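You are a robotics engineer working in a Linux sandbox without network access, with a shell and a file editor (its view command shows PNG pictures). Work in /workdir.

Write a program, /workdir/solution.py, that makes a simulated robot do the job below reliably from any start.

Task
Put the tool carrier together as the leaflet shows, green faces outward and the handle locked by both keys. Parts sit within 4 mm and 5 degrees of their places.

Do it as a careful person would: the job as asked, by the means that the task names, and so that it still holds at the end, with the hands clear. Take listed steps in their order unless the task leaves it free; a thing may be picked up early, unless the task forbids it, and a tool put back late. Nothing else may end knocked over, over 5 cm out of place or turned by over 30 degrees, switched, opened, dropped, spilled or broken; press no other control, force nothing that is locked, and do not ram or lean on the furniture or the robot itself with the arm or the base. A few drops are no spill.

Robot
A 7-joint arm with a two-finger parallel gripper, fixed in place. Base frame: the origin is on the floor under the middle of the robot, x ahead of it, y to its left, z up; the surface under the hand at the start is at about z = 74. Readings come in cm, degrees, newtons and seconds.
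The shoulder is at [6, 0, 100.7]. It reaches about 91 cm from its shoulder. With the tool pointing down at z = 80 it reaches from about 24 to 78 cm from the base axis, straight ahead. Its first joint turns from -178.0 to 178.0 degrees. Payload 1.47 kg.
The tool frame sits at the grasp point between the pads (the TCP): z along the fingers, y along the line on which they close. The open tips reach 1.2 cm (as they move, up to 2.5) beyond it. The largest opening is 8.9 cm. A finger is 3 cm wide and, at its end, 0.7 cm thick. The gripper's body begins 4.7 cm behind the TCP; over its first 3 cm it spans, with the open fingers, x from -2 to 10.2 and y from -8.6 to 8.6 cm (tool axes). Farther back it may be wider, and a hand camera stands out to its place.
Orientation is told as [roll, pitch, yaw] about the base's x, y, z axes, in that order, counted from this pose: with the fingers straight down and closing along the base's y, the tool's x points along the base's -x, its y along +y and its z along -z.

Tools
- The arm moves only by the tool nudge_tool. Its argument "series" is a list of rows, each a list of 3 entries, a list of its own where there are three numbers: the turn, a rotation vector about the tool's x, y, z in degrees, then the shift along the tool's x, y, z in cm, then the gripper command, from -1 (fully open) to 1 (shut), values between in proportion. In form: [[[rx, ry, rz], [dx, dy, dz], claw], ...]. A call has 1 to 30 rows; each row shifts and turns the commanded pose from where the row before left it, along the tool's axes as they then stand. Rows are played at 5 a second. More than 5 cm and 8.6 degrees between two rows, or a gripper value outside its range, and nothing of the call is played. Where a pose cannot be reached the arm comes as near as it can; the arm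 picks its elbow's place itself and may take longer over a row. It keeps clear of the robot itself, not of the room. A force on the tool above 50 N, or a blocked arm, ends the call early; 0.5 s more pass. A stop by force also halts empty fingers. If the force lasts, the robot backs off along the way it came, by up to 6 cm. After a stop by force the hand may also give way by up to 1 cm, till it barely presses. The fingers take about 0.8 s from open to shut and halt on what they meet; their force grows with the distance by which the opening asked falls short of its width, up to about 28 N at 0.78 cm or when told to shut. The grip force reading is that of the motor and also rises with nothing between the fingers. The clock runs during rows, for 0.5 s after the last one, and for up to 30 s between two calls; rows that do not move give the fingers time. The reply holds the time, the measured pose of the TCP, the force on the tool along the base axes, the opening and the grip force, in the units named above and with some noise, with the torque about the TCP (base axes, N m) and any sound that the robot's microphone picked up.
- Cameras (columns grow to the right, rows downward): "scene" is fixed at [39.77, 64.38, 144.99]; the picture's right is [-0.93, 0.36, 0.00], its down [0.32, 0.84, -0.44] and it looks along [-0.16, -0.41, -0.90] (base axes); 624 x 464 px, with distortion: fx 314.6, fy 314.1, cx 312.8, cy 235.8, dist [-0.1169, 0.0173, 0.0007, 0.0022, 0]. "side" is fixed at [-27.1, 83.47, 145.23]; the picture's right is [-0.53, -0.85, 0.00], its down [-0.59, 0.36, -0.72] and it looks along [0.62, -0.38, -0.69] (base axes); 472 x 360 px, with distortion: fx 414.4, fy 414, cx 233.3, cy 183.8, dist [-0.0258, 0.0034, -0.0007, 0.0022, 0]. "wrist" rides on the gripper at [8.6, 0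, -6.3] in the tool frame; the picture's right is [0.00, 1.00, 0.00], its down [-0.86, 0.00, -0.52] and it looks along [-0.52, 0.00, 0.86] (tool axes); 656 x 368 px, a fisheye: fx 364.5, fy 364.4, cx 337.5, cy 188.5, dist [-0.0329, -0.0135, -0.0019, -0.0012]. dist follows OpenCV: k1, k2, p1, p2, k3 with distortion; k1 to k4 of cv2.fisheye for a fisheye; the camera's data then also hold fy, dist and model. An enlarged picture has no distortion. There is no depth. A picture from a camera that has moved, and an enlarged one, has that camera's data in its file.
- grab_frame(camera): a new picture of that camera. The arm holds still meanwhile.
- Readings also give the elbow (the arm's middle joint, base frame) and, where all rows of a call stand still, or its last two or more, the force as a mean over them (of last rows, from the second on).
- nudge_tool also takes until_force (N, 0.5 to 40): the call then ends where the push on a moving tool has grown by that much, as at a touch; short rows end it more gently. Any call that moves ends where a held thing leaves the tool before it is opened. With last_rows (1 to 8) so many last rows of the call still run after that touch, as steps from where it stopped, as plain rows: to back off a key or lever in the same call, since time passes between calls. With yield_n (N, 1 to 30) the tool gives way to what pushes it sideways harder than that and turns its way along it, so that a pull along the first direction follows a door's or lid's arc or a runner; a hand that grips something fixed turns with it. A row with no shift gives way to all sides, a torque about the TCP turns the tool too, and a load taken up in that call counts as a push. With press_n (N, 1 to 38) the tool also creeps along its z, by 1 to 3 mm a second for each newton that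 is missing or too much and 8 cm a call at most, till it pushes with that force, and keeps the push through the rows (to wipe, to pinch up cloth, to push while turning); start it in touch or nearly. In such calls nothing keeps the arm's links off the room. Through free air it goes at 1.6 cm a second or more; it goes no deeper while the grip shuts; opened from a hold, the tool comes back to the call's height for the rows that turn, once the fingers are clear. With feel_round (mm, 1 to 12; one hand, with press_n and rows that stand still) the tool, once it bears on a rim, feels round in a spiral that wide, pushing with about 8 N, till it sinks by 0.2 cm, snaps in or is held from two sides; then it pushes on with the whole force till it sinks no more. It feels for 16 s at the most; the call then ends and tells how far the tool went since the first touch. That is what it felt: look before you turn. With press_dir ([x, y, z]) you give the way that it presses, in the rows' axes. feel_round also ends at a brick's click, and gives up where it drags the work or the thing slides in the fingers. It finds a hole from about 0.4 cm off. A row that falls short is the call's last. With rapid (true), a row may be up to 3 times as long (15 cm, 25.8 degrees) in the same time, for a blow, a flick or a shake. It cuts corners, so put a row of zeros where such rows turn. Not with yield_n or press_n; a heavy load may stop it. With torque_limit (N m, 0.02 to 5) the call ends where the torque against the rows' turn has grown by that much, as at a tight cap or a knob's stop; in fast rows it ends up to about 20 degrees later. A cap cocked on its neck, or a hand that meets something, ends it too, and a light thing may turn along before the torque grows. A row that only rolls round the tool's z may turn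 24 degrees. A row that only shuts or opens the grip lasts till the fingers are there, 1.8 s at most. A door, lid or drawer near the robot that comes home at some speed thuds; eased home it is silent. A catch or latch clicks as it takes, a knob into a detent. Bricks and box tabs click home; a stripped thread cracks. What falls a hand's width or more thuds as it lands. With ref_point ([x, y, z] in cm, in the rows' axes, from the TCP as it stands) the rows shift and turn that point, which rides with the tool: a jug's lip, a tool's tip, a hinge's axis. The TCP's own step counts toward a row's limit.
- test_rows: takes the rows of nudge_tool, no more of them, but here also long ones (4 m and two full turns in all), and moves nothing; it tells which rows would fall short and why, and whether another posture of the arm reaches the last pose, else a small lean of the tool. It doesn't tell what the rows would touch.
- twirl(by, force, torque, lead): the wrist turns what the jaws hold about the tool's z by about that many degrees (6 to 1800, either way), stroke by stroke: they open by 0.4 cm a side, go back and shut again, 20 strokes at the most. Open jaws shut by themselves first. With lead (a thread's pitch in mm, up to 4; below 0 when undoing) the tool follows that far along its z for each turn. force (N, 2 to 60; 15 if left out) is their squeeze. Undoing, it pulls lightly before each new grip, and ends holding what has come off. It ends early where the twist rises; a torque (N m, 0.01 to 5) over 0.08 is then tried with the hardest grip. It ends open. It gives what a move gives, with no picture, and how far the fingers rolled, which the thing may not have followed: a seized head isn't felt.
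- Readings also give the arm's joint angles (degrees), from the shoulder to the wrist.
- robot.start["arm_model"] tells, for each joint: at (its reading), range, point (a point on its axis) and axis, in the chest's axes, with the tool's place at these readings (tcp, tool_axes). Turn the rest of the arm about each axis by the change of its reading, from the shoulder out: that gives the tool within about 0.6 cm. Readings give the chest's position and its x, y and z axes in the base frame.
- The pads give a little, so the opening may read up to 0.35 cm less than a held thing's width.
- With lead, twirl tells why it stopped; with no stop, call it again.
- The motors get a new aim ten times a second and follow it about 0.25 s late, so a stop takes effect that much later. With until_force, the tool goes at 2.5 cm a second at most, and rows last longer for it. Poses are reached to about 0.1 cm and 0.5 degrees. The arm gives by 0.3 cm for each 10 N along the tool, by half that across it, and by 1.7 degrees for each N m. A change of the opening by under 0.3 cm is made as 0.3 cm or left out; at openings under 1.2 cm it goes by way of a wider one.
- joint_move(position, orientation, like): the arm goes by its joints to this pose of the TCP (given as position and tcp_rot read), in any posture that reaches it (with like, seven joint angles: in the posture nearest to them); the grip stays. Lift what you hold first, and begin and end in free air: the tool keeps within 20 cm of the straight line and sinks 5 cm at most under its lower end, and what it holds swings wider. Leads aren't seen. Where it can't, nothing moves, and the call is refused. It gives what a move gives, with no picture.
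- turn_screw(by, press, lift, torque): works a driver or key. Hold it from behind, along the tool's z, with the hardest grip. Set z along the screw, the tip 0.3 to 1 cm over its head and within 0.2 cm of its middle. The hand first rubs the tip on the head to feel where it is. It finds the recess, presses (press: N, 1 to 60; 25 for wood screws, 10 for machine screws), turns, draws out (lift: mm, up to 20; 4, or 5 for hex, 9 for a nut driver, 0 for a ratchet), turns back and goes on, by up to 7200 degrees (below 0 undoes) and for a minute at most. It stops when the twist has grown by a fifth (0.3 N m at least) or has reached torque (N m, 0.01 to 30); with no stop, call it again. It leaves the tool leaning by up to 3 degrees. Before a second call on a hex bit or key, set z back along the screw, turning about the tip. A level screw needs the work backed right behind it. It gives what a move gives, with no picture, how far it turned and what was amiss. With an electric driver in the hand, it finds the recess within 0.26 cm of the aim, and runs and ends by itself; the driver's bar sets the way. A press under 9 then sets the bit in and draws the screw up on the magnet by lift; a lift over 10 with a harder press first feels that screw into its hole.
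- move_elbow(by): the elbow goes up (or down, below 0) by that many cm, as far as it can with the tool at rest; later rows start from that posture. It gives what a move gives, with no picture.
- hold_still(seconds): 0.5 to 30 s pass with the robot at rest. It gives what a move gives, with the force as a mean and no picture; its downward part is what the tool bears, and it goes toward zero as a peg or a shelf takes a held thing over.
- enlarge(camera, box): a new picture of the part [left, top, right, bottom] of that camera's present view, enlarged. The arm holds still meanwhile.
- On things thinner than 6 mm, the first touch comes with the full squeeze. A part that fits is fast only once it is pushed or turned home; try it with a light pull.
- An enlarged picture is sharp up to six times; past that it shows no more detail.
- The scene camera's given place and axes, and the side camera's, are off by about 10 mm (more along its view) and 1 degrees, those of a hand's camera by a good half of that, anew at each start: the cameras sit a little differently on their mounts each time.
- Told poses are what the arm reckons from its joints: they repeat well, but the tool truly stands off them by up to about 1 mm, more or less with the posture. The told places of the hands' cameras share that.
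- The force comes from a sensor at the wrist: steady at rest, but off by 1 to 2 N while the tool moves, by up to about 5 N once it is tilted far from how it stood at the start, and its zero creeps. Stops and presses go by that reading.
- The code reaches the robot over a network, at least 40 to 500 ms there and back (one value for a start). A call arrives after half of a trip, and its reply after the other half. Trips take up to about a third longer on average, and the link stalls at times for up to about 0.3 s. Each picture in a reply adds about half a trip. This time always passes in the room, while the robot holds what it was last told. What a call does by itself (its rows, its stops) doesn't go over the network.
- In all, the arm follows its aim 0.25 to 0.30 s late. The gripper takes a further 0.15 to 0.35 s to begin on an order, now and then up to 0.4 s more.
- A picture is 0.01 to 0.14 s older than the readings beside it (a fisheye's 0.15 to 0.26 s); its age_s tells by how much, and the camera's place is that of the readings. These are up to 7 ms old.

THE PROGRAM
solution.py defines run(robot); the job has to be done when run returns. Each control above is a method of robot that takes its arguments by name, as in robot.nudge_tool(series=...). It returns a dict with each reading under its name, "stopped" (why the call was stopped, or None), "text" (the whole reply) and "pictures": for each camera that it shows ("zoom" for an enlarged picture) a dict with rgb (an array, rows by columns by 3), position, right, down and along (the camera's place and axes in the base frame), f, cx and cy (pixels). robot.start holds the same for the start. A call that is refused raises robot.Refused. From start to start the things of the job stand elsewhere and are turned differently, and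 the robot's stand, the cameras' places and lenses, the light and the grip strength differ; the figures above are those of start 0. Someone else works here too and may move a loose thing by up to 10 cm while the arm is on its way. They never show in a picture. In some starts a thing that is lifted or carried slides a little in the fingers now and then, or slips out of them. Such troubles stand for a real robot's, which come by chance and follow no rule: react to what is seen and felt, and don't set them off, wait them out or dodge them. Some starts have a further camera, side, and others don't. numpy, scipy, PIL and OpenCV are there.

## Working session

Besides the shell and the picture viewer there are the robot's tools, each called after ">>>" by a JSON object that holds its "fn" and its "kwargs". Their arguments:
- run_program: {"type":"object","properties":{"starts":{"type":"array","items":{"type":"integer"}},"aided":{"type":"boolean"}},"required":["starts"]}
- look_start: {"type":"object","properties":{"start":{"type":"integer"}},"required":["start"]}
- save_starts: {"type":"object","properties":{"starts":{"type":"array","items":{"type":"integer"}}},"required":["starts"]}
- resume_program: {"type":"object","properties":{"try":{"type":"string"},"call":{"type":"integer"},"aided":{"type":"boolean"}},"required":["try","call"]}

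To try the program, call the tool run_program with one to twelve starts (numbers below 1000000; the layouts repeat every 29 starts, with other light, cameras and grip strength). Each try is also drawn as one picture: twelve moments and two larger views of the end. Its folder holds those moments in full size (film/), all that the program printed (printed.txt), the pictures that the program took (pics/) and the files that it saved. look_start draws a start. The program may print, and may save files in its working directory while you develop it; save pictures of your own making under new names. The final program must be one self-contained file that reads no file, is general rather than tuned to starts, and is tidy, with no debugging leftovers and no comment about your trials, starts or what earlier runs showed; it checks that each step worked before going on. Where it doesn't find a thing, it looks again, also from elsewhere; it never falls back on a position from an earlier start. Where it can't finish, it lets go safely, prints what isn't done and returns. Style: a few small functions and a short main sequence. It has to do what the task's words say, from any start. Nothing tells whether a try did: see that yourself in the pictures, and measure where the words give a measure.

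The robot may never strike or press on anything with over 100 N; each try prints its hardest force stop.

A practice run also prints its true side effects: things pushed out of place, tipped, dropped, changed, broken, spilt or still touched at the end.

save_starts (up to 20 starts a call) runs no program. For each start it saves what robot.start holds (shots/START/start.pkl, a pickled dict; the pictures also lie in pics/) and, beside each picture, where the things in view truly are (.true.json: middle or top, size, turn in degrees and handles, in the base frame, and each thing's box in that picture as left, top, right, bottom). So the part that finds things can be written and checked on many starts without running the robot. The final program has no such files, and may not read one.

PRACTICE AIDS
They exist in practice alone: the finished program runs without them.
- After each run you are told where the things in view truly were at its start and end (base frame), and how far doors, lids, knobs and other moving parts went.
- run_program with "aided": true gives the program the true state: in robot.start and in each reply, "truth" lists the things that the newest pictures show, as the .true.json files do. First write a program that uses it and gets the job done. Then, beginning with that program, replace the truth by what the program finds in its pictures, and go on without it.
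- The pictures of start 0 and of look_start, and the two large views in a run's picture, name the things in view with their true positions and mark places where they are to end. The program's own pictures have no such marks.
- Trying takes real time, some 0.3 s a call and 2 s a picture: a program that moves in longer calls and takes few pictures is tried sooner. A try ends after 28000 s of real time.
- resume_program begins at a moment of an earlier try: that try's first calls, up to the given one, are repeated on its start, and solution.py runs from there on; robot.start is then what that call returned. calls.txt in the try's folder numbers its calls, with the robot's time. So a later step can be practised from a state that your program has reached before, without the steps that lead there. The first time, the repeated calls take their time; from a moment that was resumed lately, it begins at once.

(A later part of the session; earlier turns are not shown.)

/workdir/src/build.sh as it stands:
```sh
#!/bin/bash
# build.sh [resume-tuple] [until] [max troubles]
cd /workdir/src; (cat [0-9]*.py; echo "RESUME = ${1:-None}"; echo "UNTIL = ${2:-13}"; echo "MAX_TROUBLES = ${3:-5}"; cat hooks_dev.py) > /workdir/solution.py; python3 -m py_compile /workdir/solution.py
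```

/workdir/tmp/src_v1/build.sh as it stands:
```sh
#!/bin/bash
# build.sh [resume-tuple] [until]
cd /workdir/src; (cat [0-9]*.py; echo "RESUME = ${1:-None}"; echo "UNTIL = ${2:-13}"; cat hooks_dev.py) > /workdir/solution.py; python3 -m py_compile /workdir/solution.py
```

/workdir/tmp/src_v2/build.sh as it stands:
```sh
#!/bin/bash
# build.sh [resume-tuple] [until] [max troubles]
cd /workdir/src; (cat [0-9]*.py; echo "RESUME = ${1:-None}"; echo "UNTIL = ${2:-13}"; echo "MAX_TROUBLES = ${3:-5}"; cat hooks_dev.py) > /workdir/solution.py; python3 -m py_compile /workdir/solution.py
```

```bash
cd /workdir; cat src/60_work.py
```

```text
# ---------------------------------------------------------------- handling

TOUR = ([(bearing, 69, 0, 31) for bearing in range(90, -60, -20)] + [(b, 46, -90, 14) for b in (-35, 0, 35, 70)]
        + [(b, 50, 90, 14) for b in (75, 45, 15, -15)])
PADS = np.array([0, 0, 1.5])
AS_TAKEN = np.array([0.08, 0.05, 0.03, 0.1, 0.25, 0.1])
IN_SLOT = np.array([0.1, 0.1, 0.03, 1.0, 0.3, 0.5])
PLAY = {END: [0.3, 0.3, 0.01, 0.2, 0.02, 2], SLAT: [0.2, 0.2, 0.01, 0.05, 0.02, 1], SIDE: [0.2, 0.2, 0.02, 0.4, 0.05, 1],
        DIVIDER: [0.1, 0.1, 0.02, 0.4, 0.1, 1], HOLDER: [0.1, 0.2, 0.02, 0.2, 0.1, 1], BAR: [0.3, 0.1, 0.05, 0.4, 0.1, 0.5],
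        KEY: [0.1, 0.1, 0.05, 1, 1, 2]}
AS_ONE = np.array([0.3, 0.3, 0.02, 0.03, 0.03, 0.6])


class Bench:
    """The arm, and what is known of the things on the table."""

    def __init__(self, robot):
        self.arm = Arm(robot)
        self.mount = np.eye(4)
        self.parts, self.built = [], []
        self.clutter, self.bare, self.site = np.zeros((0, 3)), None, None
        self.held = self.grip = self.as_taken = self.in_hand = self.taken_from = None

    def loose(self, name=None):
        return [p for p in self.parts if p not in self.built and name in (None, p.name)]

    def points(self, without=None):
        return clouds([p for p in self.parts if p not in (self.held, without)], self.clutter)

    def moved(self, stopped=None):
        """Lets the held part follow the hand; a slip or a stop is a trouble."""
        part = self.held
        if part and self.arm.opening < GRIPS[part.shape][0] - 0.6:
            self.held = None
            self.parts.remove(part)
            raise Trouble(f"the {part.name} slipped out of the fingers")
        if part:
            part.pose = self.arm.pose @ self.in_hand
        if stopped:
            raise Trouble(stopped)

    def travel(self, goal, width=None):
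        legs = route(self.arm.pose, goal, self.arm.opening, self.points(), self.held)
        poses = [pose for leg in legs for pose in leg + [leg[-1]] * 2]
        self.moved(self.arm.play(poses, width, rest=0))
        if gap(self.arm.pose, goal)[0] > 2:
            raise Trouble("the arm did not get there")

    def view(self, width=380):
        view = View(self.arm.picture(width), self.arm.opening, self.mount)
        keep_view(self, view)  # dev
        return view

    def view_of(self, spot, roll, pitch, height):
        self.travel(within_reach(aimed(spot, roll, pitch, height)))
        self.arm.raise_elbow()
        return self.view(460)


def take_stock(bench, stagger):
    """Tours the table with the wrist camera and finds the kit; the stagger shifts the viewpoints."""
    bench.moved(bench.arm.go(within_reach(shift(z=113 - bench.arm.pose[2, 3]) @ bench.arm.pose)))
    views = tuple(bench.view_of(around(bearing + stagger, radius, TABLE)[:3, 3], roll, pitch, 47)
                  for bearing, radius, roll, pitch in TOUR)
    keep_tour(bench, views)  # dev
    mount, spots = mount_from_spots(views)
    for view in views:
        view.set_mount(mount)
    if len(bench.built) < 3 and not all(confirmed(part, views, bench.parts) for part in bench.built):
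        bench.built = []
    bench.parts = find_kit(views, [p for p in bench.parts if p in bench.built or p.shape is STAND
                                   or confirmed(p, views, bench.parts)])
    bench.mount = mount_from_edges(views, bench.parts, mount)
    bench.clutter, bench.bare = surroundings(views, bench.parts, spots)
    note("mount", untwist(bench.mount), len(bench.parts))
    if bench.built:
        inspect(bench)
    elif stagger == 0 and len(bench.parts) < sum(KIT.values()):
        raise Trouble("not all parts were found")


def sight(bench, part):
    """Measures a part from where the hand is; tells whether it is there."""
    views = [bench.view()]
    before = part.pose  # dev
    if part.shape in (DIVIDER, KEY) and abs(part.pose[2, 3] - TABLE - 0.5) < 0.3:
        stand = [p for p in bench.loose() if p.shape in (STAND, DIVIDER, KEY) and gap(p.pose, part.pose)[0] < 12]
        settle([(stand, part.pose, AS_ONE), ([part], part.pose, IN_SLOT)], views, bench.parts)
    else:
        settle([([part], part.pose, ON_TABLE)], views, bench.parts)
    note("  sight", part.name, likeness(part, views, bench.parts), untwist(inv(before) @ part.pose))
    snapshot(bench, "sight")
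    return likeness(part, views, bench.parts) > 0.45


def grasp(bench, part, grip, width):
    """Closes the fingers, which turn and centre the part between them."""
    arm = bench.arm
    arm.jaws(0)
    note("  grip", arm.opening, arm.force)
    if abs(arm.opening - GRIPS[part.shape][0] + 0.1) > 0.35:
        arm.jaws(width)
        raise Trouble(f"the {part.name} is not in the fingers")
    bench.held, bench.grip, bench.taken_from = part, grip, part.pose
    bench.in_hand = bench.as_taken = twist(untwist(inv(arm.pose) @ part.pose @ grip) * [1, 0, 1, 0, 1, 0]) @ inv(grip)


def take(bench, part, grip, width, lean=0):
    """Comes down on a part from above, after a last look at it, and grips it."""
    arm = bench.arm
    depth = part.cloud()[:, 2].max() - apply(part.pose @ grip, np.array([0, 0, tip_depth(width)]))[2] + 1.55 * abs(grip[2, 0])
    bench.travel(within_reach(shift(z=depth + 5) @ leaned(part.pose @ grip, lean)), width)
    if not sight(bench, part):
        raise Trouble(f"the {part.name} is not where it was")
    tool = leaned(part.pose @ grip, lean)
    bench.moved(arm.go(shift(z=depth + 0.5) @ tool, 1.5))
    bench.moved(arm.go(tool, 0.5, until_force=6))
    grasp(bench, part, grip, width)


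def pick(bench, part, place, tips=None):
    """Lifts a part so that it can go to this place; gives the turn of the place that suits the grip."""
    cost, grip, width, lean, flip = best_grip(part, place, bench.points(part), tips)
    note("pick", part.name, cost, grip[:3, 3], np.degrees(np.arcsin(grip[2, 0])), width, lean, polar(part.pose @ grip))
    take(bench, part, grip, width, lean)
    bench.moved(bench.arm.go(within_reach(shift(z=2.5) @ bench.arm.pose), 0.7))
    return flip


def measure(bench, odds=2.0):
    """Measures how the held part sits in the fingers, and where the carrier stands as seen from here.

    Only the short parts show enough edges to follow a slide in the fingers; the others level out as they land.
    """
    part, views = bench.held, [bench.view()]
    part.pose = bench.arm.pose @ bench.as_taken
    before, ref = bench.as_taken, bench.built[0].pose if bench.built else np.eye(4)  # dev
    pads = shift(*apply(bench.arm.pose, PADS)) @ turn(z=heading(part.pose[:, 0]))
    if part.shape in (DIVIDER, HOLDER, KEY):
        refit([part], pads, AS_TAKEN, [0.5 * (part.shape is not KEY), 0, 0.6, 0, 8, 0], views, bench.parts, -0.4, odds)
    else:
        settle([([part], pads, AS_TAKEN)], views, bench.parts)
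    if bench.built:
        refit(bench.built, carrier_frame(bench), AS_ONE, [3.0 if part.shape is BAR else 0.8, 0.8, 0, 0, 0, 2.5], views, bench.parts)
    bench.in_hand = inv(bench.arm.pose) @ part.pose
    note("  measure", likeness(part, views, bench.parts), untwist(inv(pads) @ part.pose @ inv(bench.arm.pose @ before) @ pads), "carrier", untwist(inv(bench.site) @ bench.built[0].pose @ inv(ref) @ bench.site) if bench.built else "")
    snapshot(bench, "measure")


def bring(bench, pose, step=3.5, **guard):
    """Moves the held part to a pose."""
    bench.moved(bench.arm.go(pose @ inv(bench.in_hand), step, **guard))


def wriggle(bench, pose, sway):
    """Sways the held part from side to side while easing it down."""
    moves = [pose[:3, :3] @ [sway * np.sin(6 * np.pi * t), sway * np.sin(4 * np.pi * t), -0.35 * t]
             for t in np.arange(1, 25) / 24]
    bench.arm.play([shift(*move) @ bench.arm.pose for move in moves], until_force=9)
    bench.moved()
    note("  wriggle", untwist(inv(pose) @ bench.held.pose), bench.arm.force)


def lower(bench, pose, step=0.15, sways=(0.12, 0.22)):
    """Lowers the held part to a pose, wriggling it where it catches; gives the height by which it falls short."""
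    for sway in (*sways, None):
        bench.arm.go(pose @ inv(bench.in_hand), step, until_force=3)
        bench.moved()
        short = bench.held.pose[2, 3] - pose[2, 3]
        note("  lower", untwist(inv(pose) @ bench.held.pose), bench.arm.force)
        if short < 0.3 or sway is None:
            return short
        wriggle(bench, pose, sway)


def let_go(bench, rise):
    arm, part = bench.arm, bench.held
    arm.jaws(GRIPS[part.shape][0] + 0.6)
    bench.held = None
    bench.moved(arm.go(shift(z=2) @ arm.pose, 0.7, rest=0))
    bench.moved(arm.go(within_reach(shift(z=rise) @ arm.pose), 1.5))


def set_down(bench, place):
    """Stands the held part on the table, or in the stand."""
    slot = 1.5 * (bench.held.shape is KEY)
    bench.travel(shift(z=2.5 + slot) @ place @ inv(bench.in_hand))
    measure(bench)
    bring(bench, shift(z=1.5 + slot) @ place, 0.8)
    bring(bench, shift(z=0.8 + slot) @ place)
    if lower(bench, shift(z=-0.1) @ place, sways=(0.12, 0.22) if slot else ()) > 1.2:
        raise Trouble(f"the {bench.held.name} did not come down")
    bench.held.pose = place
    let_go(bench, 3)


def withdraw(bench):
    """Draws the held part out of the carrier, or the empty hand away. A bar that is half in is left balanced."""
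    arm, part = bench.arm, bench.held
    if part and part.shape is BAR and abs(part.pose[2, 3] - seat(bench, len(bench.built))[2, 3]) < 1:
        back = np.sign(bench.grip[0, 3]) * part.pose[:3, 0]
        short = (part.middle() - carrier_frame(bench)[:3, 3]) @ back
        half_in = abs(bench.grip[0, 3]) > BALANCE
        if short < SLIDE + 1:
            bench.moved(arm.go(shift(*((BALANCE if half_in else SLIDE + 1) - short) * back) @ arm.pose, 0.5))
        if half_in:
            let_go(bench, 1)
    bench.moved(arm.go(within_reach(shift(z=4.5) @ arm.pose), 0.5))


def free_hand(bench):
    """Puts a held part back where it came from, or else down where it is, and takes the hand away."""
    with suppress(Trouble):
        withdraw(bench)
        if bench.held and bench.held.shape is DIVIDER:
            set_down(bench, choose_parking(bench.held, carrier_frame(bench), bench.parts, bench.clutter, bench.bare))
        elif bench.held:
            set_down(bench, bench.taken_from)
    with suppress(Trouble):
        if bench.held:
            bench.arm.go(shift(z=TABLE - bench.held.cloud()[:, 2].min() - 1) @ bench.arm.pose, 0.4, until_force=3)
            let_go(bench, 5)


def inspect(bench):
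    """Measures each part of the carrier from two sides, and checks the latest one."""
    spot = carrier_frame(bench)[:3, 3] + [0, 0, 5]
    views = [bench.view_of(spot, roll, pitch, 31) for roll, pitch in ((-35, 10), (35, 28))]
    before = [p.pose for p in bench.built]  # dev
    latest = bench.built[-1]
    refit(bench.built, carrier_frame(bench), AS_ONE, [2.4, 1.6, 0, 0, 0, 6], views, bench.parts)
    if latest.shape is not END:
        refit([latest], shift(*latest.middle()) @ turn(z=heading(latest.pose[:, 0])), np.array(PLAY[latest.shape]),
              [0, 0.8, 0.8, 0, 4, 0], views, bench.parts, drift=0.6)
    settle([([p], p.pose, PLAY[p.shape]) for p in bench.built], views, bench.parts)
    note_inspect(bench, views, before)  # dev
    snapshot(bench, "inspect")
    if likeness(latest, views, bench.parts) < 0.4 or not seated(bench, len(bench.built) - 1):
        bench.built.pop()
        raise Trouble(f"the {latest.name} does not sit in its place")


# ---------------------------------------------------------------- the steps

def spanning(a, b, height):
    """The level frame midway between two points whose x axis runs from the first to the second."""
    return shift(*(a + b)[:2] / 2, height) @ turn(z=heading(b - a))


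def carrier_frame(bench):
    if len(bench.built) < 2:
        return bench.built[0].pose @ inv(STEPS[0][1]) if bench.built else bench.site
    first, second = bench.built[:2]
    return spanning(first.point(), second.point(), first.pose[2, 3])


def seat(bench, step):
    """Where a step's part belongs, going by the parts that are to hold it."""
    (name, place), built = STEPS[step], bench.built
    x, y, z = place[:3, 3]
    height = carrier_frame(bench)[2, 3] + z if built else TABLE
    if name == "side":
        return spanning(built[0].point(-y, 0, 3.2), built[1].point(y, 0, 3.2), height) @ (SAME if y < 0 else REVERSED)
    if name == "divider":
        return spanning(built[5].point(x, 0, 6.4), built[6].point(-x, 0, 6.4), height)
    if name == "bit holder":
        return spanning(built[7].point(z=3.5), built[8].point(z=3.5), height)
    if name == "handle bar":
        return spanning(built[0].point(z=12.8), built[1].point(z=12.8), height)
    if name == "key":
        bar = built[10]
        sign = np.sign(bar.pose[:3, 0] @ carrier_frame(bench)[:3, 0])
        return shift(*bar.point(sign * x, 0, 2.2)[:2], height) @ turn(z=heading(bar.pose[:, 0]) + 90)
    return carrier_frame(bench) @ place


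def seated(bench, step):
    """Whether a step's part is down in its seat; ends and slats may still need a shift sideways."""
    part = bench.built[step]
    off = untwist(inv(seat(bench, step)) @ part.pose)[:3]
    tilt = np.degrees(np.arccos(min(1, part.pose[2, 2])))
    return abs(off[2]) < 0.3 and norm(off[:2]) < (1.0 if part.shape in (END, SLAT) else 0.35) and tilt < 4.5


def easiest(bench, step, tips=None):
    return min(bench.loose(STEPS[step][0]), key=lambda p: best_grip(p, seat(bench, step), bench.points(p), tips)[0])


def clear_site(bench):
    """Moves aside the parts that lie where the carrier is to stand."""
    for part in in_the_way(carrier_frame(bench), bench.loose()):
        place = choose_parking(part, carrier_frame(bench), bench.parts, bench.clutter, bench.bare)
        set_down(bench, place @ pick(bench, part, place))


def stand_end(bench, step):
    """Stands an end at the site, the second one a little wide to let the slats in."""
    part = bench.loose("end")[0]
    if step == 0:
        part, bench.site = choose_site(bench.parts, bench.clutter, bench.bare)
    clear_site(bench)
    place = seat(bench, step) @ shift(y=-ROOM * step)
    pick(bench, part, place)
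    set_down(bench, place)
    bench.built.append(part)


def push_slat(bench, side):
    """Pushes an outer slat in, with the shut fingers, where it leaves a side no room."""
    arm = bench.arm
    for limit in (4.6, 4.7):
        frame = carrier_frame(bench)
        edge = np.max(side * apply(inv(frame), clouds(bench.built[2:5]))[:, 1])
        note("push_slat", edge)
        if edge < limit:
            return
        inward = shift(*-1.47 * side * frame[:3, 1])
        options = [frame @ shift(0, 6.6 * side, 2.1 + tip_depth(0)) @ flip @ DOWN @ shift(x)
                   for flip in (SAME, REVERSED) for x in (0, -1, -2, -3)]
        tool = min(options, key=lambda T: strain(T, 0, bench.points(), 1.0) + strain(inward @ T, 0, clouds(bench.built[:2]), 1.0))
        bench.travel(shift(z=8) @ tool, 0)
        bench.moved(arm.go(tool, 0.5, until_force=5))
        arm.go(inward @ tool, 0.15, until_force=5)
        bench.moved(arm.play(line(arm.pose, tool, 0.7) + line(tool, shift(z=8) @ tool)))
        inspect(bench)


def true_end(bench, room, tolerance):
    """Shifts the second end until it stands square with the first and at the right distance."""
    arm, (first, second) = bench.arm, bench.built[:2]
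    for _ in range(4):
        place = first.pose @ inv(STEPS[0][1]) @ STEPS[1][1] @ shift(y=-room)
        off = untwist(inv(place) @ second.pose)
        note("true_end", off)
        if abs(off[0]) < 1.5 * tolerance and abs(off[1]) + 0.08 * abs(off[5]) < tolerance:
            return
        _, grip, width, _, _ = best_grip(second, place, bench.points(second))
        bench.travel(shift(z=5) @ second.pose @ grip, width)
        bench.moved(arm.go(shift(z=1) @ second.pose @ grip, 1.5))
        bench.moved(arm.go(second.pose @ grip, 0.5))
        grasp(bench, second, grip, width)
        bench.held = None
        arm.go(shift(z=0.15) @ place @ inv(bench.in_hand), 0.1)
        arm.go(shift(z=-0.05) @ place @ inv(bench.in_hand), 0.15, until_force=3)
        bench.held, second.pose = second, place
        let_go(bench, 3)
        inspect(bench)
    raise Trouble("the ends do not stand square")


# Per part, above its seat: the heights of two looks, the last just clear of its guides, and the height where they have it.
STAGES = {SLAT: (16.0, 2.2, 1.3), SIDE: (9.0, 3.5, 2.1), DIVIDER: (6.0, 4.15, 3.0), HOLDER: (3.0, 1.4, 0.5), KEY: (6.5, 3.6, 2.6)}


def insert(bench, step, flip, aside, above, odds):
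    """Brings the held part down towards its seat, looking twice on the way; tells whether its guides have it."""
    high, low, guided = STAGES[bench.held.shape]
    bench.travel(shift(z=high) @ aside @ seat(bench, step) @ flip @ inv(bench.in_hand))
    measure(bench, odds)
    place = aside @ seat(bench, step) @ flip
    bring(bench, shift(z=high - 0.5) @ place)
    if lower(bench, shift(z=low + 0.8) @ place, 0.5, sways=()) > 0.8:
        return False
    measure(bench, odds)
    place = aside @ seat(bench, step) @ flip
    bring(bench, shift(z=low + 0.4) @ place)
    bring(bench, shift(z=low) @ place)
    sways = () if bench.held.shape is SLAT else (0.12, 0.22, 0.35)
    return lower(bench, shift(z=above or -0.06) @ place, 0.15 if low > 2 else 0.08, sways) < guided


def press_home(bench, part):
    """Presses on the top of a part that was let go above its seat."""
    arm = bench.arm
    tool = shift(z=part.shape.size[2] - GRIPS[part.shape][1] - 0.1) @ part.pose @ bench.grip
    bench.moved(arm.go(shift(z=4.5) @ tool))
    arm.jaws(0)
    arm.go(tool, 0.3, until_force=8)
    bench.moved(arm.go(shift(z=4.5) @ tool, 1.0))


def drop_in(bench, step):
    """Lowers a slat, side, divider, bit holder or key into its seat; an outer slat comes down wide and is moved in."""
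    name, place = STEPS[step]
    outward = np.sign(place[1, 3]) * (name == "slat") * carrier_frame(bench)[:3, 1]
    tips, above = (0.75, 0.8) if outward.any() else (None, 0.0)
    part = easiest(bench, step, tips)
    flip = pick(bench, part, shift(z=above) @ seat(bench, step), tips)
    for odds in (2.0, 1.05):
        if insert(bench, step, flip, shift(*0.45 * outward), above, odds):
            break
        withdraw(bench)
    else:
        raise Trouble(f"the {name} did not go in")
    if outward.any():
        bring(bench, shift(z=bench.held.pose[2, 3] - seat(bench, step)[2, 3]) @ seat(bench, step) @ flip, 0.1)
    short = part.pose[2, 3] - seat(bench, step)[2, 3]
    part.pose = seat(bench, step) @ flip
    bench.built.append(part)
    let_go(bench, 3)
    if short > 0.25 and name != "slat":
        press_home(bench, part)


# Offsets of the bar's tip, sideways and upwards from the floor of the hole, that are tried in turn where it catches.
TIP_OFFSETS = ((0, 0.24), (0, 0.12), (0, 0.38), (0.1, 0.24), (-0.1, 0.24), (0, 0.0), (0, 0.52))


def slide_bar(bench, back, length, aside, gently):
    """Shifts the held bar aside and slides it on by this length; tells whether something holds it back."""
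    arm, before = bench.arm, bench.arm.force
    aim = shift(*aside - back * (aside @ back + 0.12 * np.sign(length))) @ arm.aim
    goal = shift(*-back * (length + (aim - arm.pose)[:3, 3] @ back)) @ aim
    stopped = arm.play([aim] + line(aim, goal, 0.1 if gently else 0.3), rest=3, until_force=1.8 if gently else 5)
    bench.moved()
    note("  slide", length, aside, "force", (arm.force - before) @ back, arm.force - before, bench.arm.reply["torque"], bool(stopped))
    return bool(stopped) or (arm.force - before) @ back > 0.9


def feed_bar(bench, mouth, stops, raised):
    """Slides the held bar from stop to stop; where it catches at the mouth of a hole, it is drawn back and tried aside.

    Mouth and stops say how far short of its place the bar is; raised(height) is the move that lifts its tip off the floor.
    """
    arm, bar, tail = bench.arm, bench.held, np.sign(bench.grip[0, 3])
    caught, catches, free = False, 0, arm.force
    for _ in range(20):
        measure(bench)
        home = seat(bench, len(bench.built)) @ shift(z=-0.2)
        home = home @ (SAME if home[:3, 0] @ bar.pose[:3, 0] > 0 else REVERSED)
        back, short = tail * home[:3, 0], tail * (inv(home) @ bar.pose)[0, 3]
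        if abs(short - stops[-1]) < 0.12:
            return
        caught = caught and -0.45 < short - mouth < 1.25
        catches += caught
        if catches == len(TIP_OFFSETS):
            break
        stop = next((stop for stop in stops if stop < short - 0.3 + 0.4 * caught), stops[-1])
        note("  bar", short, stop, caught, catches)
        if short > mouth - 0.45 or stop >= BALANCE:
            short = mouth + 1.1 if caught or short > SLIDE - 0.4 else short
            sideways, height = TIP_OFFSETS[catches]
            lined_up = home @ raised(height) @ shift(tail * short, sideways)
            bring(bench, lined_up, 0.4, rest=3)
            aside = np.clip(apply(lined_up, np.array([-12 * tail, 0, 0])) - bar.point(-12 * tail), -0.1, 0.1) * (short > mouth > stop)
            free = arm.force
        else:
            aside = home[:3, 1] * np.clip(0.05 * (arm.force - free) @ home[:3, 1], -0.2, 0.2)
        caught = slide_bar(bench, back, short - stop, aside * [1, 1, stop >= BALANCE], short > mouth > stop)
    raise Trouble("the handle bar catches in a hole")


def thread_bar(bench, step):
    """Feeds the bar into the first end until it balances there, then takes it by its tail and feeds it home."""
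    bar = easiest(bench, step)
    if bar.pose[2, 3] < seat(bench, step)[2, 3] - 1:
        flip = pick(bench, bar, seat(bench, step))
        bench.travel(seat(bench, step) @ flip @ shift(np.sign(bench.grip[0, 3]) * SLIDE) @ inv(bench.in_hand))
        feed_bar(bench, 22.0, (21.4, 15.0, BALANCE), lambda height: shift(z=height))
        resting = spanning(bar.point(-1), bar.point(1), seat(bench, step)[2, 3] - 0.2)
        bring(bench, resting, 0.1)
        bar.pose, bench.grip = resting, by_tail(bench.grip)
        let_go(bench, 2)
    take(bench, bar, bench.grip, GRIPS[BAR][0] + 2)
    edge = shift(10 * np.sign(bench.grip[0, 3]))
    feed_bar(bench, 3.4, (4.6, 2.8, 1.4, 0.0), lambda height: edge @ turn(y=np.degrees(height / 186 * edge[0, 3])) @ inv(edge))
    bench.built.append(bar)
    let_go(bench, 3)


def do_step(bench, step):
    """Does one step of the leaflet and checks it."""
    name = STEPS[step][0]
    if len(bench.loose(name)) < 1 + (step == 0):
        raise Trouble(f"the {name} was not found")
    if step == 2:
        true_end(bench, ROOM, 0.2)
    if step == 5:
        true_end(bench, 0.0, 0.13)
    if name == "side":
        push_slat(bench, np.sign(STEPS[step][1][1, 3]))
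    if 1 < step < 7:
        clear_site(bench)
    {"end": stand_end, "handle bar": thread_bar}.get(name, drop_in)(bench, step)
    inspect(bench)


PATIENCE = 12


def assemble(bench):
    """Goes through the leaflet; after a trouble it frees the hand, takes stock anew and carries on."""
    for attempt in range(PATIENCE):
        try:
            take_stock(bench, -(7 * attempt % 11))
            while len(bench.built) < len(STEPS):
                save(bench)  # dev
                do_step(bench, len(bench.built))
            return
        except Trouble as trouble:
            print(f"Step {len(bench.built) + 1}: {trouble}.")
            troubled(bench, trouble)  # dev
            free_hand(bench)


def run(robot):
    bench = Bench(robot)
    assemble(bench)
    missing = [name for name, _ in STEPS[len(bench.built):]]
    print("Not done: " + ", ".join(missing) if missing else "The tool carrier is together and its handle is locked.")
```

```bash
cd /workdir; src/build.sh None 13 4; ls runs | tail -20; cat dev/lg.sh
```

```text
023_start0
024_start0
025_start1
025_start3
025_start4
025_start5
026_start1
026_start3
026_start4
026_start6
026_start7
026_start8
027_start1
027_start10
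027_start11
027_start13
027_start4
027_start6
027_start7
027_start8
#!/bin/bash
# lg.sh run from to [extra exclude]
sed -n "/$2/,/$3/p" /workdir/runs/$1/log.txt | grep -v "   go\|STOP.*changed by\|   also\|refit end\|confirm\|detect\|elbow${4:+\\|$4}" | sed 's/  */ /g; s/\[ /[/g; s/-0\. /0 /g; s/ 0\. / 0 /g;s/\([^0-9]\)0\./\1./g' | cut -c1-150
```

>>> {"fn": "run_program", "kwargs": {"starts": [8,10,11,1,4], "aided": true}}

```text
start 8: the program ran to its end; ended at 1381 s after 658 calls; force stops 0; side effects: none; picture: runs/028_start8/film.png
truly, at the start (base frame, cm): carrier end middle [31.3, 64.5, 81.5], turned -76.0 degrees; carrier end middle [59.7, 35.5, 81.5], turned -102.0 degrees; floor slat middle [40.4, 44.9, 74.7], turned 114.0 degrees; floor slat middle [45.7, 28.3, 74.7], turned -114.0 degrees; floor slat middle [49.8, 17.0, 74.7], turned 42.0 degrees; carrier side middle [21.7, 67.5, 77.2], turned 44.0 degrees; carrier divider middle [21.6, 41.5, 76.4], turned 52.0 degrees; handle key middle [28.5, 36.0, 77.3], turned 52.0 degrees; carrier side middle [14.8, 70.4, 77.2], turned -123.0 degrees; carrier divider middle [24.5, 45.2, 76.4], turned 52.0 degrees; handle key middle [31.5, 39.8, 77.3], turned 52.0 degrees; bit holder middle [49.7, 49.8, 74.8], turned -37.0 degrees; handle bar middle [10.0, 76.6, 75.1], turned 41.0 degrees
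truly, at the end (base frame, cm): carrier end middle [55.9, 40.3, 81.5], turned -78.0 degrees; carrier end middle [59.5, 23.5, 81.5], turned 102.0 degrees; floor slat middle [60.7, 32.5, 75.9], turned -78.0 degrees; floor slat middle [54.8, 31.2, 75.9], turned -78.0 degrees; floor slat middle [57.7, 31.8, 75.9], turned -78.0 degrees; carrier side middle [62.8, 33.0, 77.2], turned 102.0 degrees; carrier divider middle [58.4, 28.6, 78.5], turned 102.0 degrees; handle key middle [59.8, 21.6, 87.5], turned -78.0 degrees; carrier side middle [52.6, 30.7, 77.2], turned -78.0 degrees; carrier divider middle [56.9, 35.2, 78.5], turned 102.0 degrees; handle key middle [55.6, 42.1, 87.5], turned -78.0 degrees; bit holder middle [57.7, 31.9, 80.0], turned -77.0 degrees; handle bar middle [57.7, 31.9, 86.8], turned 102.0 degrees; walnut rail middle [61.0, 12.1, 74.9], turned 44.0 degrees; soccer ball middle [80.9, 42.3, 84.2], turned -31.0 degrees; walnut rail middle [77.9, 17.8, 74.9], turned -44.0 degrees
truly, parts that move: third grey pliers jaw turns from 0 (shut) to 28 (open) degrees: 13.1 at the start, 13.1 to 13.1 on the way, 13.1 at the end
Step 11: the handle bar catches in a hole.
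Step 11: the handle bar catches in a hole.
Step 13: the key did not go in.
The tool carrier is together and its handle is locked.

start 10: the program ran to its end; ended at 1259 s after 592 calls; force stops 0; side effects: tt handle is still touched; picture: runs/028_start10/film.png
truly, at the start (base frame, cm): carrier end middle [55.3, 20.0, 81.5], turned -84.0 degrees; carrier end middle [55.5, -22.0, 81.5], turned -164.0 degrees; floor slat middle [56.5, 3.5, 74.7], turned 18.0 degrees; floor slat middle [42.2, -17.1, 74.7], turned -22.0 degrees; floor slat middle [38.6, -31.6, 74.7], turned 172.0 degrees; carrier side middle [48.8, 28.5, 77.2], turned -7.0 degrees; carrier divider middle [33.4, 9.0, 76.4], turned 24.0 degrees; handle key middle [36.9, 0.9, 77.3], turned 24.0 degrees; carrier side middle [46.7, 33.5, 77.2], turned 180.0 degrees; carrier divider middle [37.8, 10.9, 76.4], turned 24.0 degrees; handle key middle [41.3, 2.8, 77.3], turned 24.0 degrees; bit holder middle [59.2, -5.6, 74.8], turned -27.0 degrees; handle bar middle [59.9, 39.5, 75.1], turned 12.0 degrees; slotted stand middle [36.6, 7.7, 74.9], turned -66.0 degrees
truly, at the end (base frame, cm): carrier end middle [41.3, -25.7, 81.5], turned 44.0 degrees; carrier end middle [53.8, -13.7, 81.5], turned -136.0 degrees; floor slat middle [45.4, -17.5, 75.9], turned 44.0 degrees; floor slat middle [47.6, -19.7, 75.9], turned -136.0 degrees; floor slat middle [49.6, -21.9, 75.9], turned 44.0 degrees; carrier side middle [51.2, -23.5, 77.2], turned 44.0 degrees; carrier divider middle [45.1, -22.0, 78.5], turned -136.0 degrees; handle key middle [36.9, 0.9, 77.3], turned 24.0 degrees; carrier side middle [43.9, -15.9, 77.2], turned -136.0 degrees; carrier divider middle [50.0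, -17.4, 78.5], turned 44.0 degrees; handle key middle [41.3, 2.8, 77.3], turned 24.0 degrees; bit holder middle [47.5, -19.7, 80.0], turned 43.0 degrees; handle bar middle [45.1, -21.9, 86.8], turned 44.0 degrees; walnut rail middle [41.7, -39.5, 74.9], turned -1.0 degrees; walnut rail middle [41.7, -47.5, 74.9], turned 1.0 degrees; walnut rail middle [41.7, -55.5, 74.9], turned 0.0 degrees
truly, parts that move: third grey pliers jaw turns from 0 (shut) to 28 (open) degrees: 13.1 at the start, 13.1 to 13.1 on the way, 13.1 at the end
Step 11: the handle bar catches in a hole.
Step 11: the handle bar catches in a hole.
Step 11: the handle bar catches in a hole.
Step 11: the handle bar catches in a hole.

start 11: the program ran to its end; ended at 1435 s after 612 calls; force stops 0; side effects: none; picture: runs/028_start11/film.png
truly, at the start (base frame, cm): carrier end middle [31.9, 58.0, 81.5], turned -42.0 degrees; carrier end middle [57.8, 36.0, 81.5], turned -139.0 degrees; floor slat middle [36.2, 44.1, 74.7], turned 126.0 degrees; floor slat middle [47.3, 27.0, 74.7], turned 64.0 degrees; floor slat middle [56.7, 49.0, 74.7], turned -60.0 degrees; carrier side middle [18.1, 60.1, 77.2], turned 52.0 degrees; carrier divider middle [18.7, 42.0, 76.4], turned 56.0 degrees; handle key middle [25.9, 37.0, 77.3], turned 56.0 degrees; carrier side middle [19.9, 72.5, 77.2], turned -133.0 degrees; carrier divider middle [21.4, 45.9, 76.4], turned 56.0 degrees; handle key middle [28.6, 40.9, 77.3], turned 56.0 degrees; bit holder middle [41.5, 53.0, 74.8], turned 142.0 degrees; handle bar middle [4.5, 68.7, 75.1], turned 43.0 degrees; slotted stand middle [22.0, 42.6, 74.9], turned -34.0 degrees
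truly, at the end (base frame, cm): carrier end middle [53.4, 18.1, 81.5], turned 131.0 degrees; carrier end middle [41.9, 30.9, 81.5], turned -49.0 degrees; floor slat middle [45.4, 22.6, 75.9], turned 132.0 degrees; floor slat middle [49.9, 26.5, 75.9], turned -48.0 degrees; floor slat middle [47.7, 24.6, 75.9], turned 132.0 degrees; carrier side middle [43.8, 21.1, 77.2], turned -48.0 degrees; carrier divider middle [45.4, 27.1, 78.5], turned 131.0 degrees; handle key middle [54.7, 16.6, 87.5], turned 132.0 degrees; carrier side middle [51.6, 28.0, 77.2], turned 132.0 degrees; carrier divider middle [49.9, 22.0, 78.5], turned 131.0 degrees; handle key middle [40.7, 32.3, 87.5], turned -48.0 degrees; bit holder middle [47.7, 24.5, 80.0], turned 131.0 degrees; handle bar middle [47.7, 24.4, 86.8], turned -48.0 degrees; walnut rail middle [61.0, 12.1, 74.9], turned 44.0 degrees; walnut rail middle [66.6, 6.5, 74.9], turned 46.0 degrees; walnut rail middle [77.9, 17.8, 74.9], turned -44.0 degrees
Step 10: the bit holder is not in the fingers.
Step 11: the handle bar catches in a hole.
Step 11: the handle bar catches in a hole.
The tool carrier is together and its handle is locked.

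start 1: the program ran to its end; ended at 759 s after 347 calls; force stops 0; side effects: none; picture: runs/028_start1/film.png
truly, at the start (base frame, cm): carrier end middle [54.0, 8.3, 81.5], turned -97.0 degrees; carrier end middle [64.9, -11.1, 81.5], turned 151.0 degrees; floor slat middle [50.4, -26.5, 74.7], turned 1.0 degrees; floor slat middle [47.1, -37.1, 74.7], turned -167.0 degrees; floor slat middle [49.0, -12.3, 74.7], turned -12.0 degrees; carrier side middle [57.1, 24.3, 77.2], turned 3.0 degrees; carrier divider middle [38.7, 7.4, 76.4], turned 0.0 degrees; handle key middle [38.7, -1.4, 77.3], turned 0.0 degrees; carrier side middle [55.0, 30.0, 77.2], turned -177.0 degrees; carrier divider middle [43.5, 7.3, 76.4], turned 0.0 degrees; handle key middle [43.5, -1.5, 77.3], turned 0.0 degrees; bit holder middle [60.4, 2.3, 74.8], turned 171.0 degrees; handle bar middle [54.0, 18.4, 75.1], turned -6.0 degrees; slotted stand middle [41.1, 5.0, 74.9], turned -90.0 degrees
truly, at the end (base frame, cm): carrier end middle [58.2, -28.8, 81.5], turned 50.0 degrees; carrier end middle [69.6, -15.9, 81.5], turned -130.0 degrees; floor slat middle [63.8, -22.3, 75.9], turned -131.0 degrees; floor slat middle [66.1, -24.3, 75.9], turned 49.0 degrees; floor slat middle [61.5, -20.4, 75.9], turned 49.0 degrees; carrier side middle [67.9, -25.7, 77.2], turned 49.0 degrees; carrier divider middle [38.7, 7.4, 76.4], turned 0.0 degrees; handle key middle [38.7, -1.4, 77.3], turned 0.0 degrees; carrier side middle [54.4, 33.3, 74.6], turned -168.0 degrees; carrier divider middle [43.5, 7.3, 76.4], turned 0.0 degrees; handle key middle [43.5, -1.5, 77.3], turned 0.0 degrees; bit holder middle [60.4, 2.3, 74.8], turned 171.0 degrees; handle bar middle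 [54.0, 18.4, 75.1], turned -6.0 degrees; soccer ball middle [81.9, -34.0, 84.2], turned -105.0 degrees; walnut rail middle [46.7, -44.5, 74.9], turned -1.0 degrees; blue bench tray middle [85.7, -37.2, 75.1], turned -83.0 degrees
Step 7: the side slipped out of the fingers.
Step 7: the side was not found.
Step 7: the side was not found.
Step 7: the side was not found.

start 4: the program ran to its end; ended at 1011 s after 402 calls; force stops 0; side effects: none; picture: runs/028_start4/film.png
truly, at the start (base frame, cm): carrier end middle [55.7, 26.3, 81.5], turned -74.0 degrees; carrier end middle [57.9, -8.9, 81.5], turned 159.0 degrees; floor slat middle [40.6, 3.3, 74.7], turned -17.0 degrees; floor slat middle [38.8, -6.5, 74.7], turned -7.0 degrees; floor slat middle [43.6, -17.0, 74.7], turned -22.0 degrees; carrier side middle [46.1, 36.9, 77.2], turned -2.0 degrees; carrier divider middle [35.2, 27.3, 76.4], turned 3.0 degrees; handle key middle [35.7, 18.5, 77.3], turned 3.0 degrees; carrier side middle [42.2, 42.2, 77.2], turned -178.0 degrees; carrier divider middle [40.0, 27.6, 76.4], turned 3.0 degrees; handle key middle [40.5, 18.8, 77.3], turned 3.0 degrees; bit holder middle [54.1, 14.9, 74.8], turned -69.0 degrees; handle bar middle [52.2, 51.0, 75.1], turned 0.0 degrees; slotted stand middle [37.7, 25.1, 74.9], turned -87.0 degrees; carrier leaflet middle [76.6, 15.9, 87.3], turned -84.0 degrees
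truly, at the end (base frame, cm): carrier end middle [60.4, -9.9, 81.5], turned -129.0 degrees; carrier end middle [49.5, -23.2, 81.5], turned 51.0 degrees; floor slat middle [57.3, -18.5, 75.9], turned 51.0 degrees; floor slat middle [55.0, -16.5, 75.9], turned 51.0 degrees; floor slat middle [52.6, -14.7, 75.9], turned 51.0 degrees; carrier side middle [59.0, -19.8, 77.2], turned 51.0 degrees; carrier divider middle [35.0, 4.6, 75.9], turned 97.0 degrees; handle key middle [35.7, 18.5, 77.3], turned 3.0 degrees; carrier side middle [50.9, -13.2, 77.2], turned -129.0 degrees; carrier divider middle [52.8, -19.2, 78.5], turned -129.0 degrees; handle key middle [40.8, 18.4, 77.3], turned 4.0 degrees; bit holder middle [54.1, 14.9, 74.8], turned -69.0 degrees; handle bar middle [52.2, 51.0, 75.1], turned 0.0 degrees; walnut rail middle [41.7, -29.5, 74.9], turned -1.0 degrees; walnut rail middle [57.7, -37.5, 74.9], turned -89.0 degrees; walnut rail middle [41.7, -37.5, 74.9], turned 1.0 degrees
truly, parts that move: third grey pliers jaw turns from 0 (shut) to 28 (open) degrees: 15 at the start, 15 to 15 on the way, 15 at the end
Step 3: the slat slipped out of the fingers.
Step 8: the divider slipped out of the fingers.
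Step 9: the divider was not found.
Step 9: the divider was not found.
```

```bash
cd /workdir; dev/lg.sh 028_start10 "== state 10" "TROUBLE" | head -90
```

```text
== state 10 call 298 time 658.80 cpu 37
pick handle bar .17 [-4.33 0 3.18] 40.00 3.80 0 [37.96 62.81 77.22 -25.5 -17.22 -36.11]
 sight handle bar .82 [-.1 -.02 0 . 0 -.04] #44
 grip 1.81 [-.1 .1 .2]
 measure .73 [0 0 -.01 0 .04 0 ] carrier [.02 -.01 0 0 0 .16] #45
 truth handle bar [-.07 -.04 -.04] tilt 0 z [-.11 -.06]
 bar 23.50 21.40 False 0
 slide 1.70 [.05 .04 .02] force .14 [-.1 -.1 0 ] [-.05, -.01, -.03] False
 measure .74 [0 .01 0 0 .03 0 ] carrier [-.02 .01 0 0 0 .09] #46
 truth handle bar [. -.01 -.07] tilt 0 z [-.04 .01]
 bar 21.57 15.00 False 0
 slide 6.57 [. 0 .] force -.35 [.3 .2 .4] [-.01, -.06, -.03] False
 measure .62 [0 0 0 0 .02 0 ] carrier [-.03 -.04 -.02 0 -.01 -.08] #47
 truth handle bar [-.03 -.06 -.01] tilt 0 z [-.09 -.03]
 bar 15.00 9.30 False 0
 slide 5.70 [. 0 .] force -.21 [.1 .2 .3] [.0, -.03, -.02] True
 measure .62 [0 .01 0 0 0 .01] carrier [.01 -.01 -.01 .01 -.03 -.07] #48
 truth handle bar [-.01 -.06 -.09] tilt 0 z [-.07 -.01]
 bar 11.20 9.30 False 0
 slide 1.90 [. 0 .] force .71 [-.4 -.6 2.6] [.01, -.06, -.04] False
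 measure .63 [0 .01 0 . -.03 0 ] carrier [.08 .03 0 .01 0 .07] #49
 truth handle bar [.02 -.14 -.01] tilt 0 z [-.1 -.01]
 bar 9.61 9.30 False 0
 slide .31 [. 0 .] force -.63 [.3 .6 -.6] [-.03, -.06, -.04] False
 measure .67 [0 .03 0 0 -.01 .01] carrier [-.05 .01 -.01 0 -.02 -.05] #50
 truth handle bar [-.05 -.11 -.01] tilt 0 z [-.09 -.02]
 sight handle bar .77 [-.04 -.02 0 . 0 -.01] #51
 grip 1.81 [-.3 .3 0 ]
 measure .80 [. .01 .01 .01 -.08 .01] carrier [.03 -.02 0 . 0 .13] #52
 truth handle bar [-.01 -.06 .17] tilt 0 z [.08 .15]
 bar 9.27 4.60 False 0
 slide 4.67 [0 0 -.] force -.14 [.1 .1 .1] [-.04, -.05, -.04] False
 measure .71 [-.04 .01 .01 .01 -.06 0 ] carrier [-.02 .01 0 .01 -.01 -.02] #53
 truth handle bar [.08 -.05 .33] tilt 1 z [.13 .53]
 bar 4.53 2.80 False 0
 slide 1.73 [. 0 .] force .92 [-.4 -.9 0 ] [-.02, -.04, -.08] True
 measure .62 [-.04 .01 .01 .01 -.06 0 ] carrier [.01 0 -.01 .01 -.01 -.02] #54
 truth handle bar [.05 -.06 .28] tilt 1 z [.09 .46]
 bar 3.93 2.80 True 1
 slide 1.70 [.01 .02 0 ] force .85 [-.6 -.6 .1] [-.07, -.01, -.03] True
 measure .68 [-.03 .01 .01 .01 -.07 0 ] carrier [.02 0 0 0 -.01 -.02] #55
 truth handle bar [.1 -.08 .3 ] tilt 1 z [.1 .5]
 bar 3.93 2.80 True 2
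 slide 1.70 [.09 .01 0 ] force 1.56 [-1.2 -1. -.3] [-.02, -.03, -.03] True
 measure .69 [-.04 .03 .01 .01 -.07 .01] carrier [. 0 -.01 .01 -.01 .04] #56
 truth handle bar [.09 -.06 .26] tilt 2 z [.05 .48]
 bar 3.92 2.80 True 3
 slide 1.70 [.06 .05 0 ] force .92 [-1. -.3 .1] [-.05, -.04, -.08] True
 measure .71 [-.04 .01 .01 .01 -.06 0 ] carrier [.05 .06 -.01 0 .01 -.06] #57
 truth handle bar [.07 -.06 .33] tilt 2 z [.12 .45]
 bar 4.09 2.80 True 4
 slide 1.70 [.07 .05 0 ] force 1.69 [-1. -1.4 -.1] [-.03, -.06, -.02] True
 measure .68 [-.04 .01 .01 .01 -.07 0 ] carrier [-.04 -.05 -.01 .01 -.01 0 ] #58
 truth handle bar [.09 -.04 .24] tilt 2 z [.12 .46]
 bar 3.92 2.80 True 5
 slide 1.70 [.07 .08 0 ] force -.07 [. .1 -.1] [-.06, -.01, -.07] True
 measure .72 [-.02 .02 .01 .01 -.06 .01] carrier [.07 0 -.01 .01 -.02 -.18] #59
 truth handle bar [.11 -.13 .22] tilt 1 z [.13 .31]
 bar 3.33 2.80 True 6
 slide 1.70 [.03 .03 0 ] force .56 [-.1 -.7 -1.6] [.02, -.07, -.02] True
 measure .75 [-.03 .01 .01 .01 -.07 0 ] carrier [-.03 -.01 0 .01 0 .05] #60
 truth handle bar [.08 -.14 .26] tilt 2 z [.08 .33]
TROUBLE 10 the handle bar catches in a hole
== state 10 call 404 time 877.90 cpu 47
 sight handle bar .81 [-.03 .01 0 . 0 .2 ] #62
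 grip 1.81 [-.3 -.1 0 ]
 measure .71 [.08 .03 .02 0 -.08 .01] carrier [.1 -.03 -.01 0 0 .01] #63
 truth handle bar [-.06 -.11 .22] tilt 0 z [.44 -.11]
 bar 9.60 4.60 False 0
 slide 5.00 [0 0 -.] force -.08 [.4 -.3 .2] [-.03, -.04, -.03] False
 measure .71 [.08 .05 .01 0 -.06 .01] carrier [. .02 -.01 0 -.01 .05] #64
 truth handle bar [-.09 -.17 .18] tilt 1 z [.12 .24]
 bar 4.56 2.80 False 0
 slide 1.76 [-.05 .06 0 ] force 1.05 [-.4 -1.1 -.4] [.02, -.09, -.08] True
 measure .70 [.08 .03 .01 0 -.03 0 ] carrier [.07 0 .02 0 .03 -.07] #65
 truth handle bar [-.06 -.14 .18] tilt 0 z [.25 .11]
 bar 3.32 2.80 True 1
 slide 1.70 [-.04 .07 0 ] force 1.20 [-.8 -.9 .1] [-.01, .0, .03] True
 measure .64 [.04 .04 .01 0 -.05 .01] carrier [-.04 0 -.03 0 -.02 -.03] #66
 truth handle bar [-.02 -.13 .13] tilt 1 z [-.1 .36]
 bar 4.03 2.80 True 2
 slide 1.70 [-.01 .04 0 ] force 1.12 [-.5 -1.1 -.2] [.01, -.03, -.06] True
 measure .69 [.09 .02 .01 0 -.03 0 ] carrier [-.01 -.01 0 0 -.01 -.06] #67
 truth handle bar [-.05 -.15 .13] tilt 0 z [.28 -.03]
 bar 3.26 2.80 True 3
 slide 1.70 [.03 .06 0 ] force 1.26 [-.5 -1.3 -.1] [.06, -.09, -.08] True
 measure .67 [.01 .02 .01 0 -.04 0 ] carrier [.07 .05 .01 -.01 .02 -.05] #68
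 truth handle bar [.06 -.15 .14] tilt 0 z [.27 0 ]
 bar 3.38 2.80 True 4
 slide 1.70 [.06 0 0 ] force .27 [.1 -.5 -.4] [-.03, .0, -.01] True
```

```bash
cd /workdir; dev/lg.sh 028_start1 "== state 6" "TROUBLE" | head -40; grep -n SOUND runs/028_start*/log.txt | cut -c1-300; dev/lg.sh 028_start4 "== state 7" "zzzz" | head -70
```

```text
== state 6 call 203 time 446.40 cpu 22
push_slat 4.59
pick side .21 [. 0 6.13] .00 3.20 0 [31.52 57.5 80.13 -28.69 0 0 ]
 sight side .90 [.04 .03 0 0 0 -.01] #27
 grip 1.20 [. .1 .1]
 STOP 210 stopped in row 9: the held thing left the tool; the commanded pose is now the measured one
 SOUND 210 tion: [-.0, -.02, 100.7]
chest axes: [[1.0, -.0001, .0], [.0001, 1.0, .0], [.0, .0, 1.0]]
heard: thud
stopped in row 9: the held thing left the tool; the commanded pose is now the measured one
TROUBLE 6 the side slipped out of the fingers
== state 6 call 254 time 555.70 cpu 29
TROUBLE 6 the side was not found
== state 6 call 301 time 658.20 cpu 36
TROUBLE 6 the side was not found
== state 6 call 347 time 758.60 cpu 43
TROUBLE 6 the side was not found
runs/028_start1/log.txt:228:   SOUND 210 tion: [-0.0, -0.02, 100.7]
== state 7 call 281 time 700.00 cpu 29
pick divider 1.48 [-3.06 0 4.58] 25.00 2.80 0 [46.34 42.16 79.06 -133.07 -18.26 17.07]
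 sight divider .77 [-.04 -.1 0 -.07 .01 -.05] #34
 grip .81 [.4 -.4 .4]
 STOP 289 stopped in row 23: the held thing left the tool; the commanded pose is now the measured on
TROUBLE 7 the divider slipped out of the fingers
== state T2 call 289 time 723.90 cpu 30
tour 3 call 329
mount [-.19 -.26 -.18 .16 .32 -.11] 12
 refit side 4.00 9.00 5.00 9.40 [0 -.01 -.01 -.04 .25 -.09] 
 inspect side .75 moved [.04 .03 .02 .02 0 -.09] off [.03 -.03 0 -.02 0 -.13] #35
== state 7 call 333 time 834.30 cpu 34
pick divider 1.48 [-3.06 0 4.58] 25.00 2.80 0 [42.19 45.75 79.07 -128.92 -19.45 15.7 ]
 sight divider .77 [-.08 -.06 .02 .07 -.02 -.21] #36
 grip .81 [.6 -.5 .2]
 refit divider 4 8 4.00 25.00 [.01 0 -.07 0 -.81 0 ] 
 measure .69 [.17 -.07 0 . -.01 -.02] carrier [.04 -.03 -.02 -.01 -.01 .03] #37
 truth carrier divider [.01 .07 .02] tilt 0 z [.05 0 ]
 lower [. .02 -.01 -.09 .18 .23] [.7 -.9 -.4]
 refit divider 4 8 4 8 [.01 0 0 0 .28 0 ] 
 measure .79 [.16 -.08 0 0 .01 -.03] carrier [.02 -.01 -.01 0 -.02 -.02] #38
 truth carrier divider [-.04 .1 .06] tilt 0 z [-.02 .04]
 lower [-.01 0 .05 .27 0 -.29] [.7 -.6 -.3]
 refit divider 4 8 4.40 8.40 [-.01 0 .04 0 -.43 -.01] 
 inspect divider .85 moved [.03 .07 .01 -.08 0 -.54] off [.01 .02 0 -.08 0 -.27] #39
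== state 8 call 357 time 899.00 cpu 36
TROUBLE 8 the divider was not found
== state T3 call 357 time 899.00 cpu 36
tour 4 call 397
mount [-.16 -.32 -.15 .1 .29 -.12] 12
 refit divider 38.00 42.00 4 8 [.02 .01 -.06 -.01 -1.8 -.14] 
 inspect divider .83 moved [-.02 .05 0 -.06 -.01 .01] off [. .01 0 -.14 -.01 -.05] #40
== state 8 call 402 time 1010.10 cpu 40
TROUBLE 8 the divider was not found
== state T4 call 402 time 1010.10 cpu 40
```

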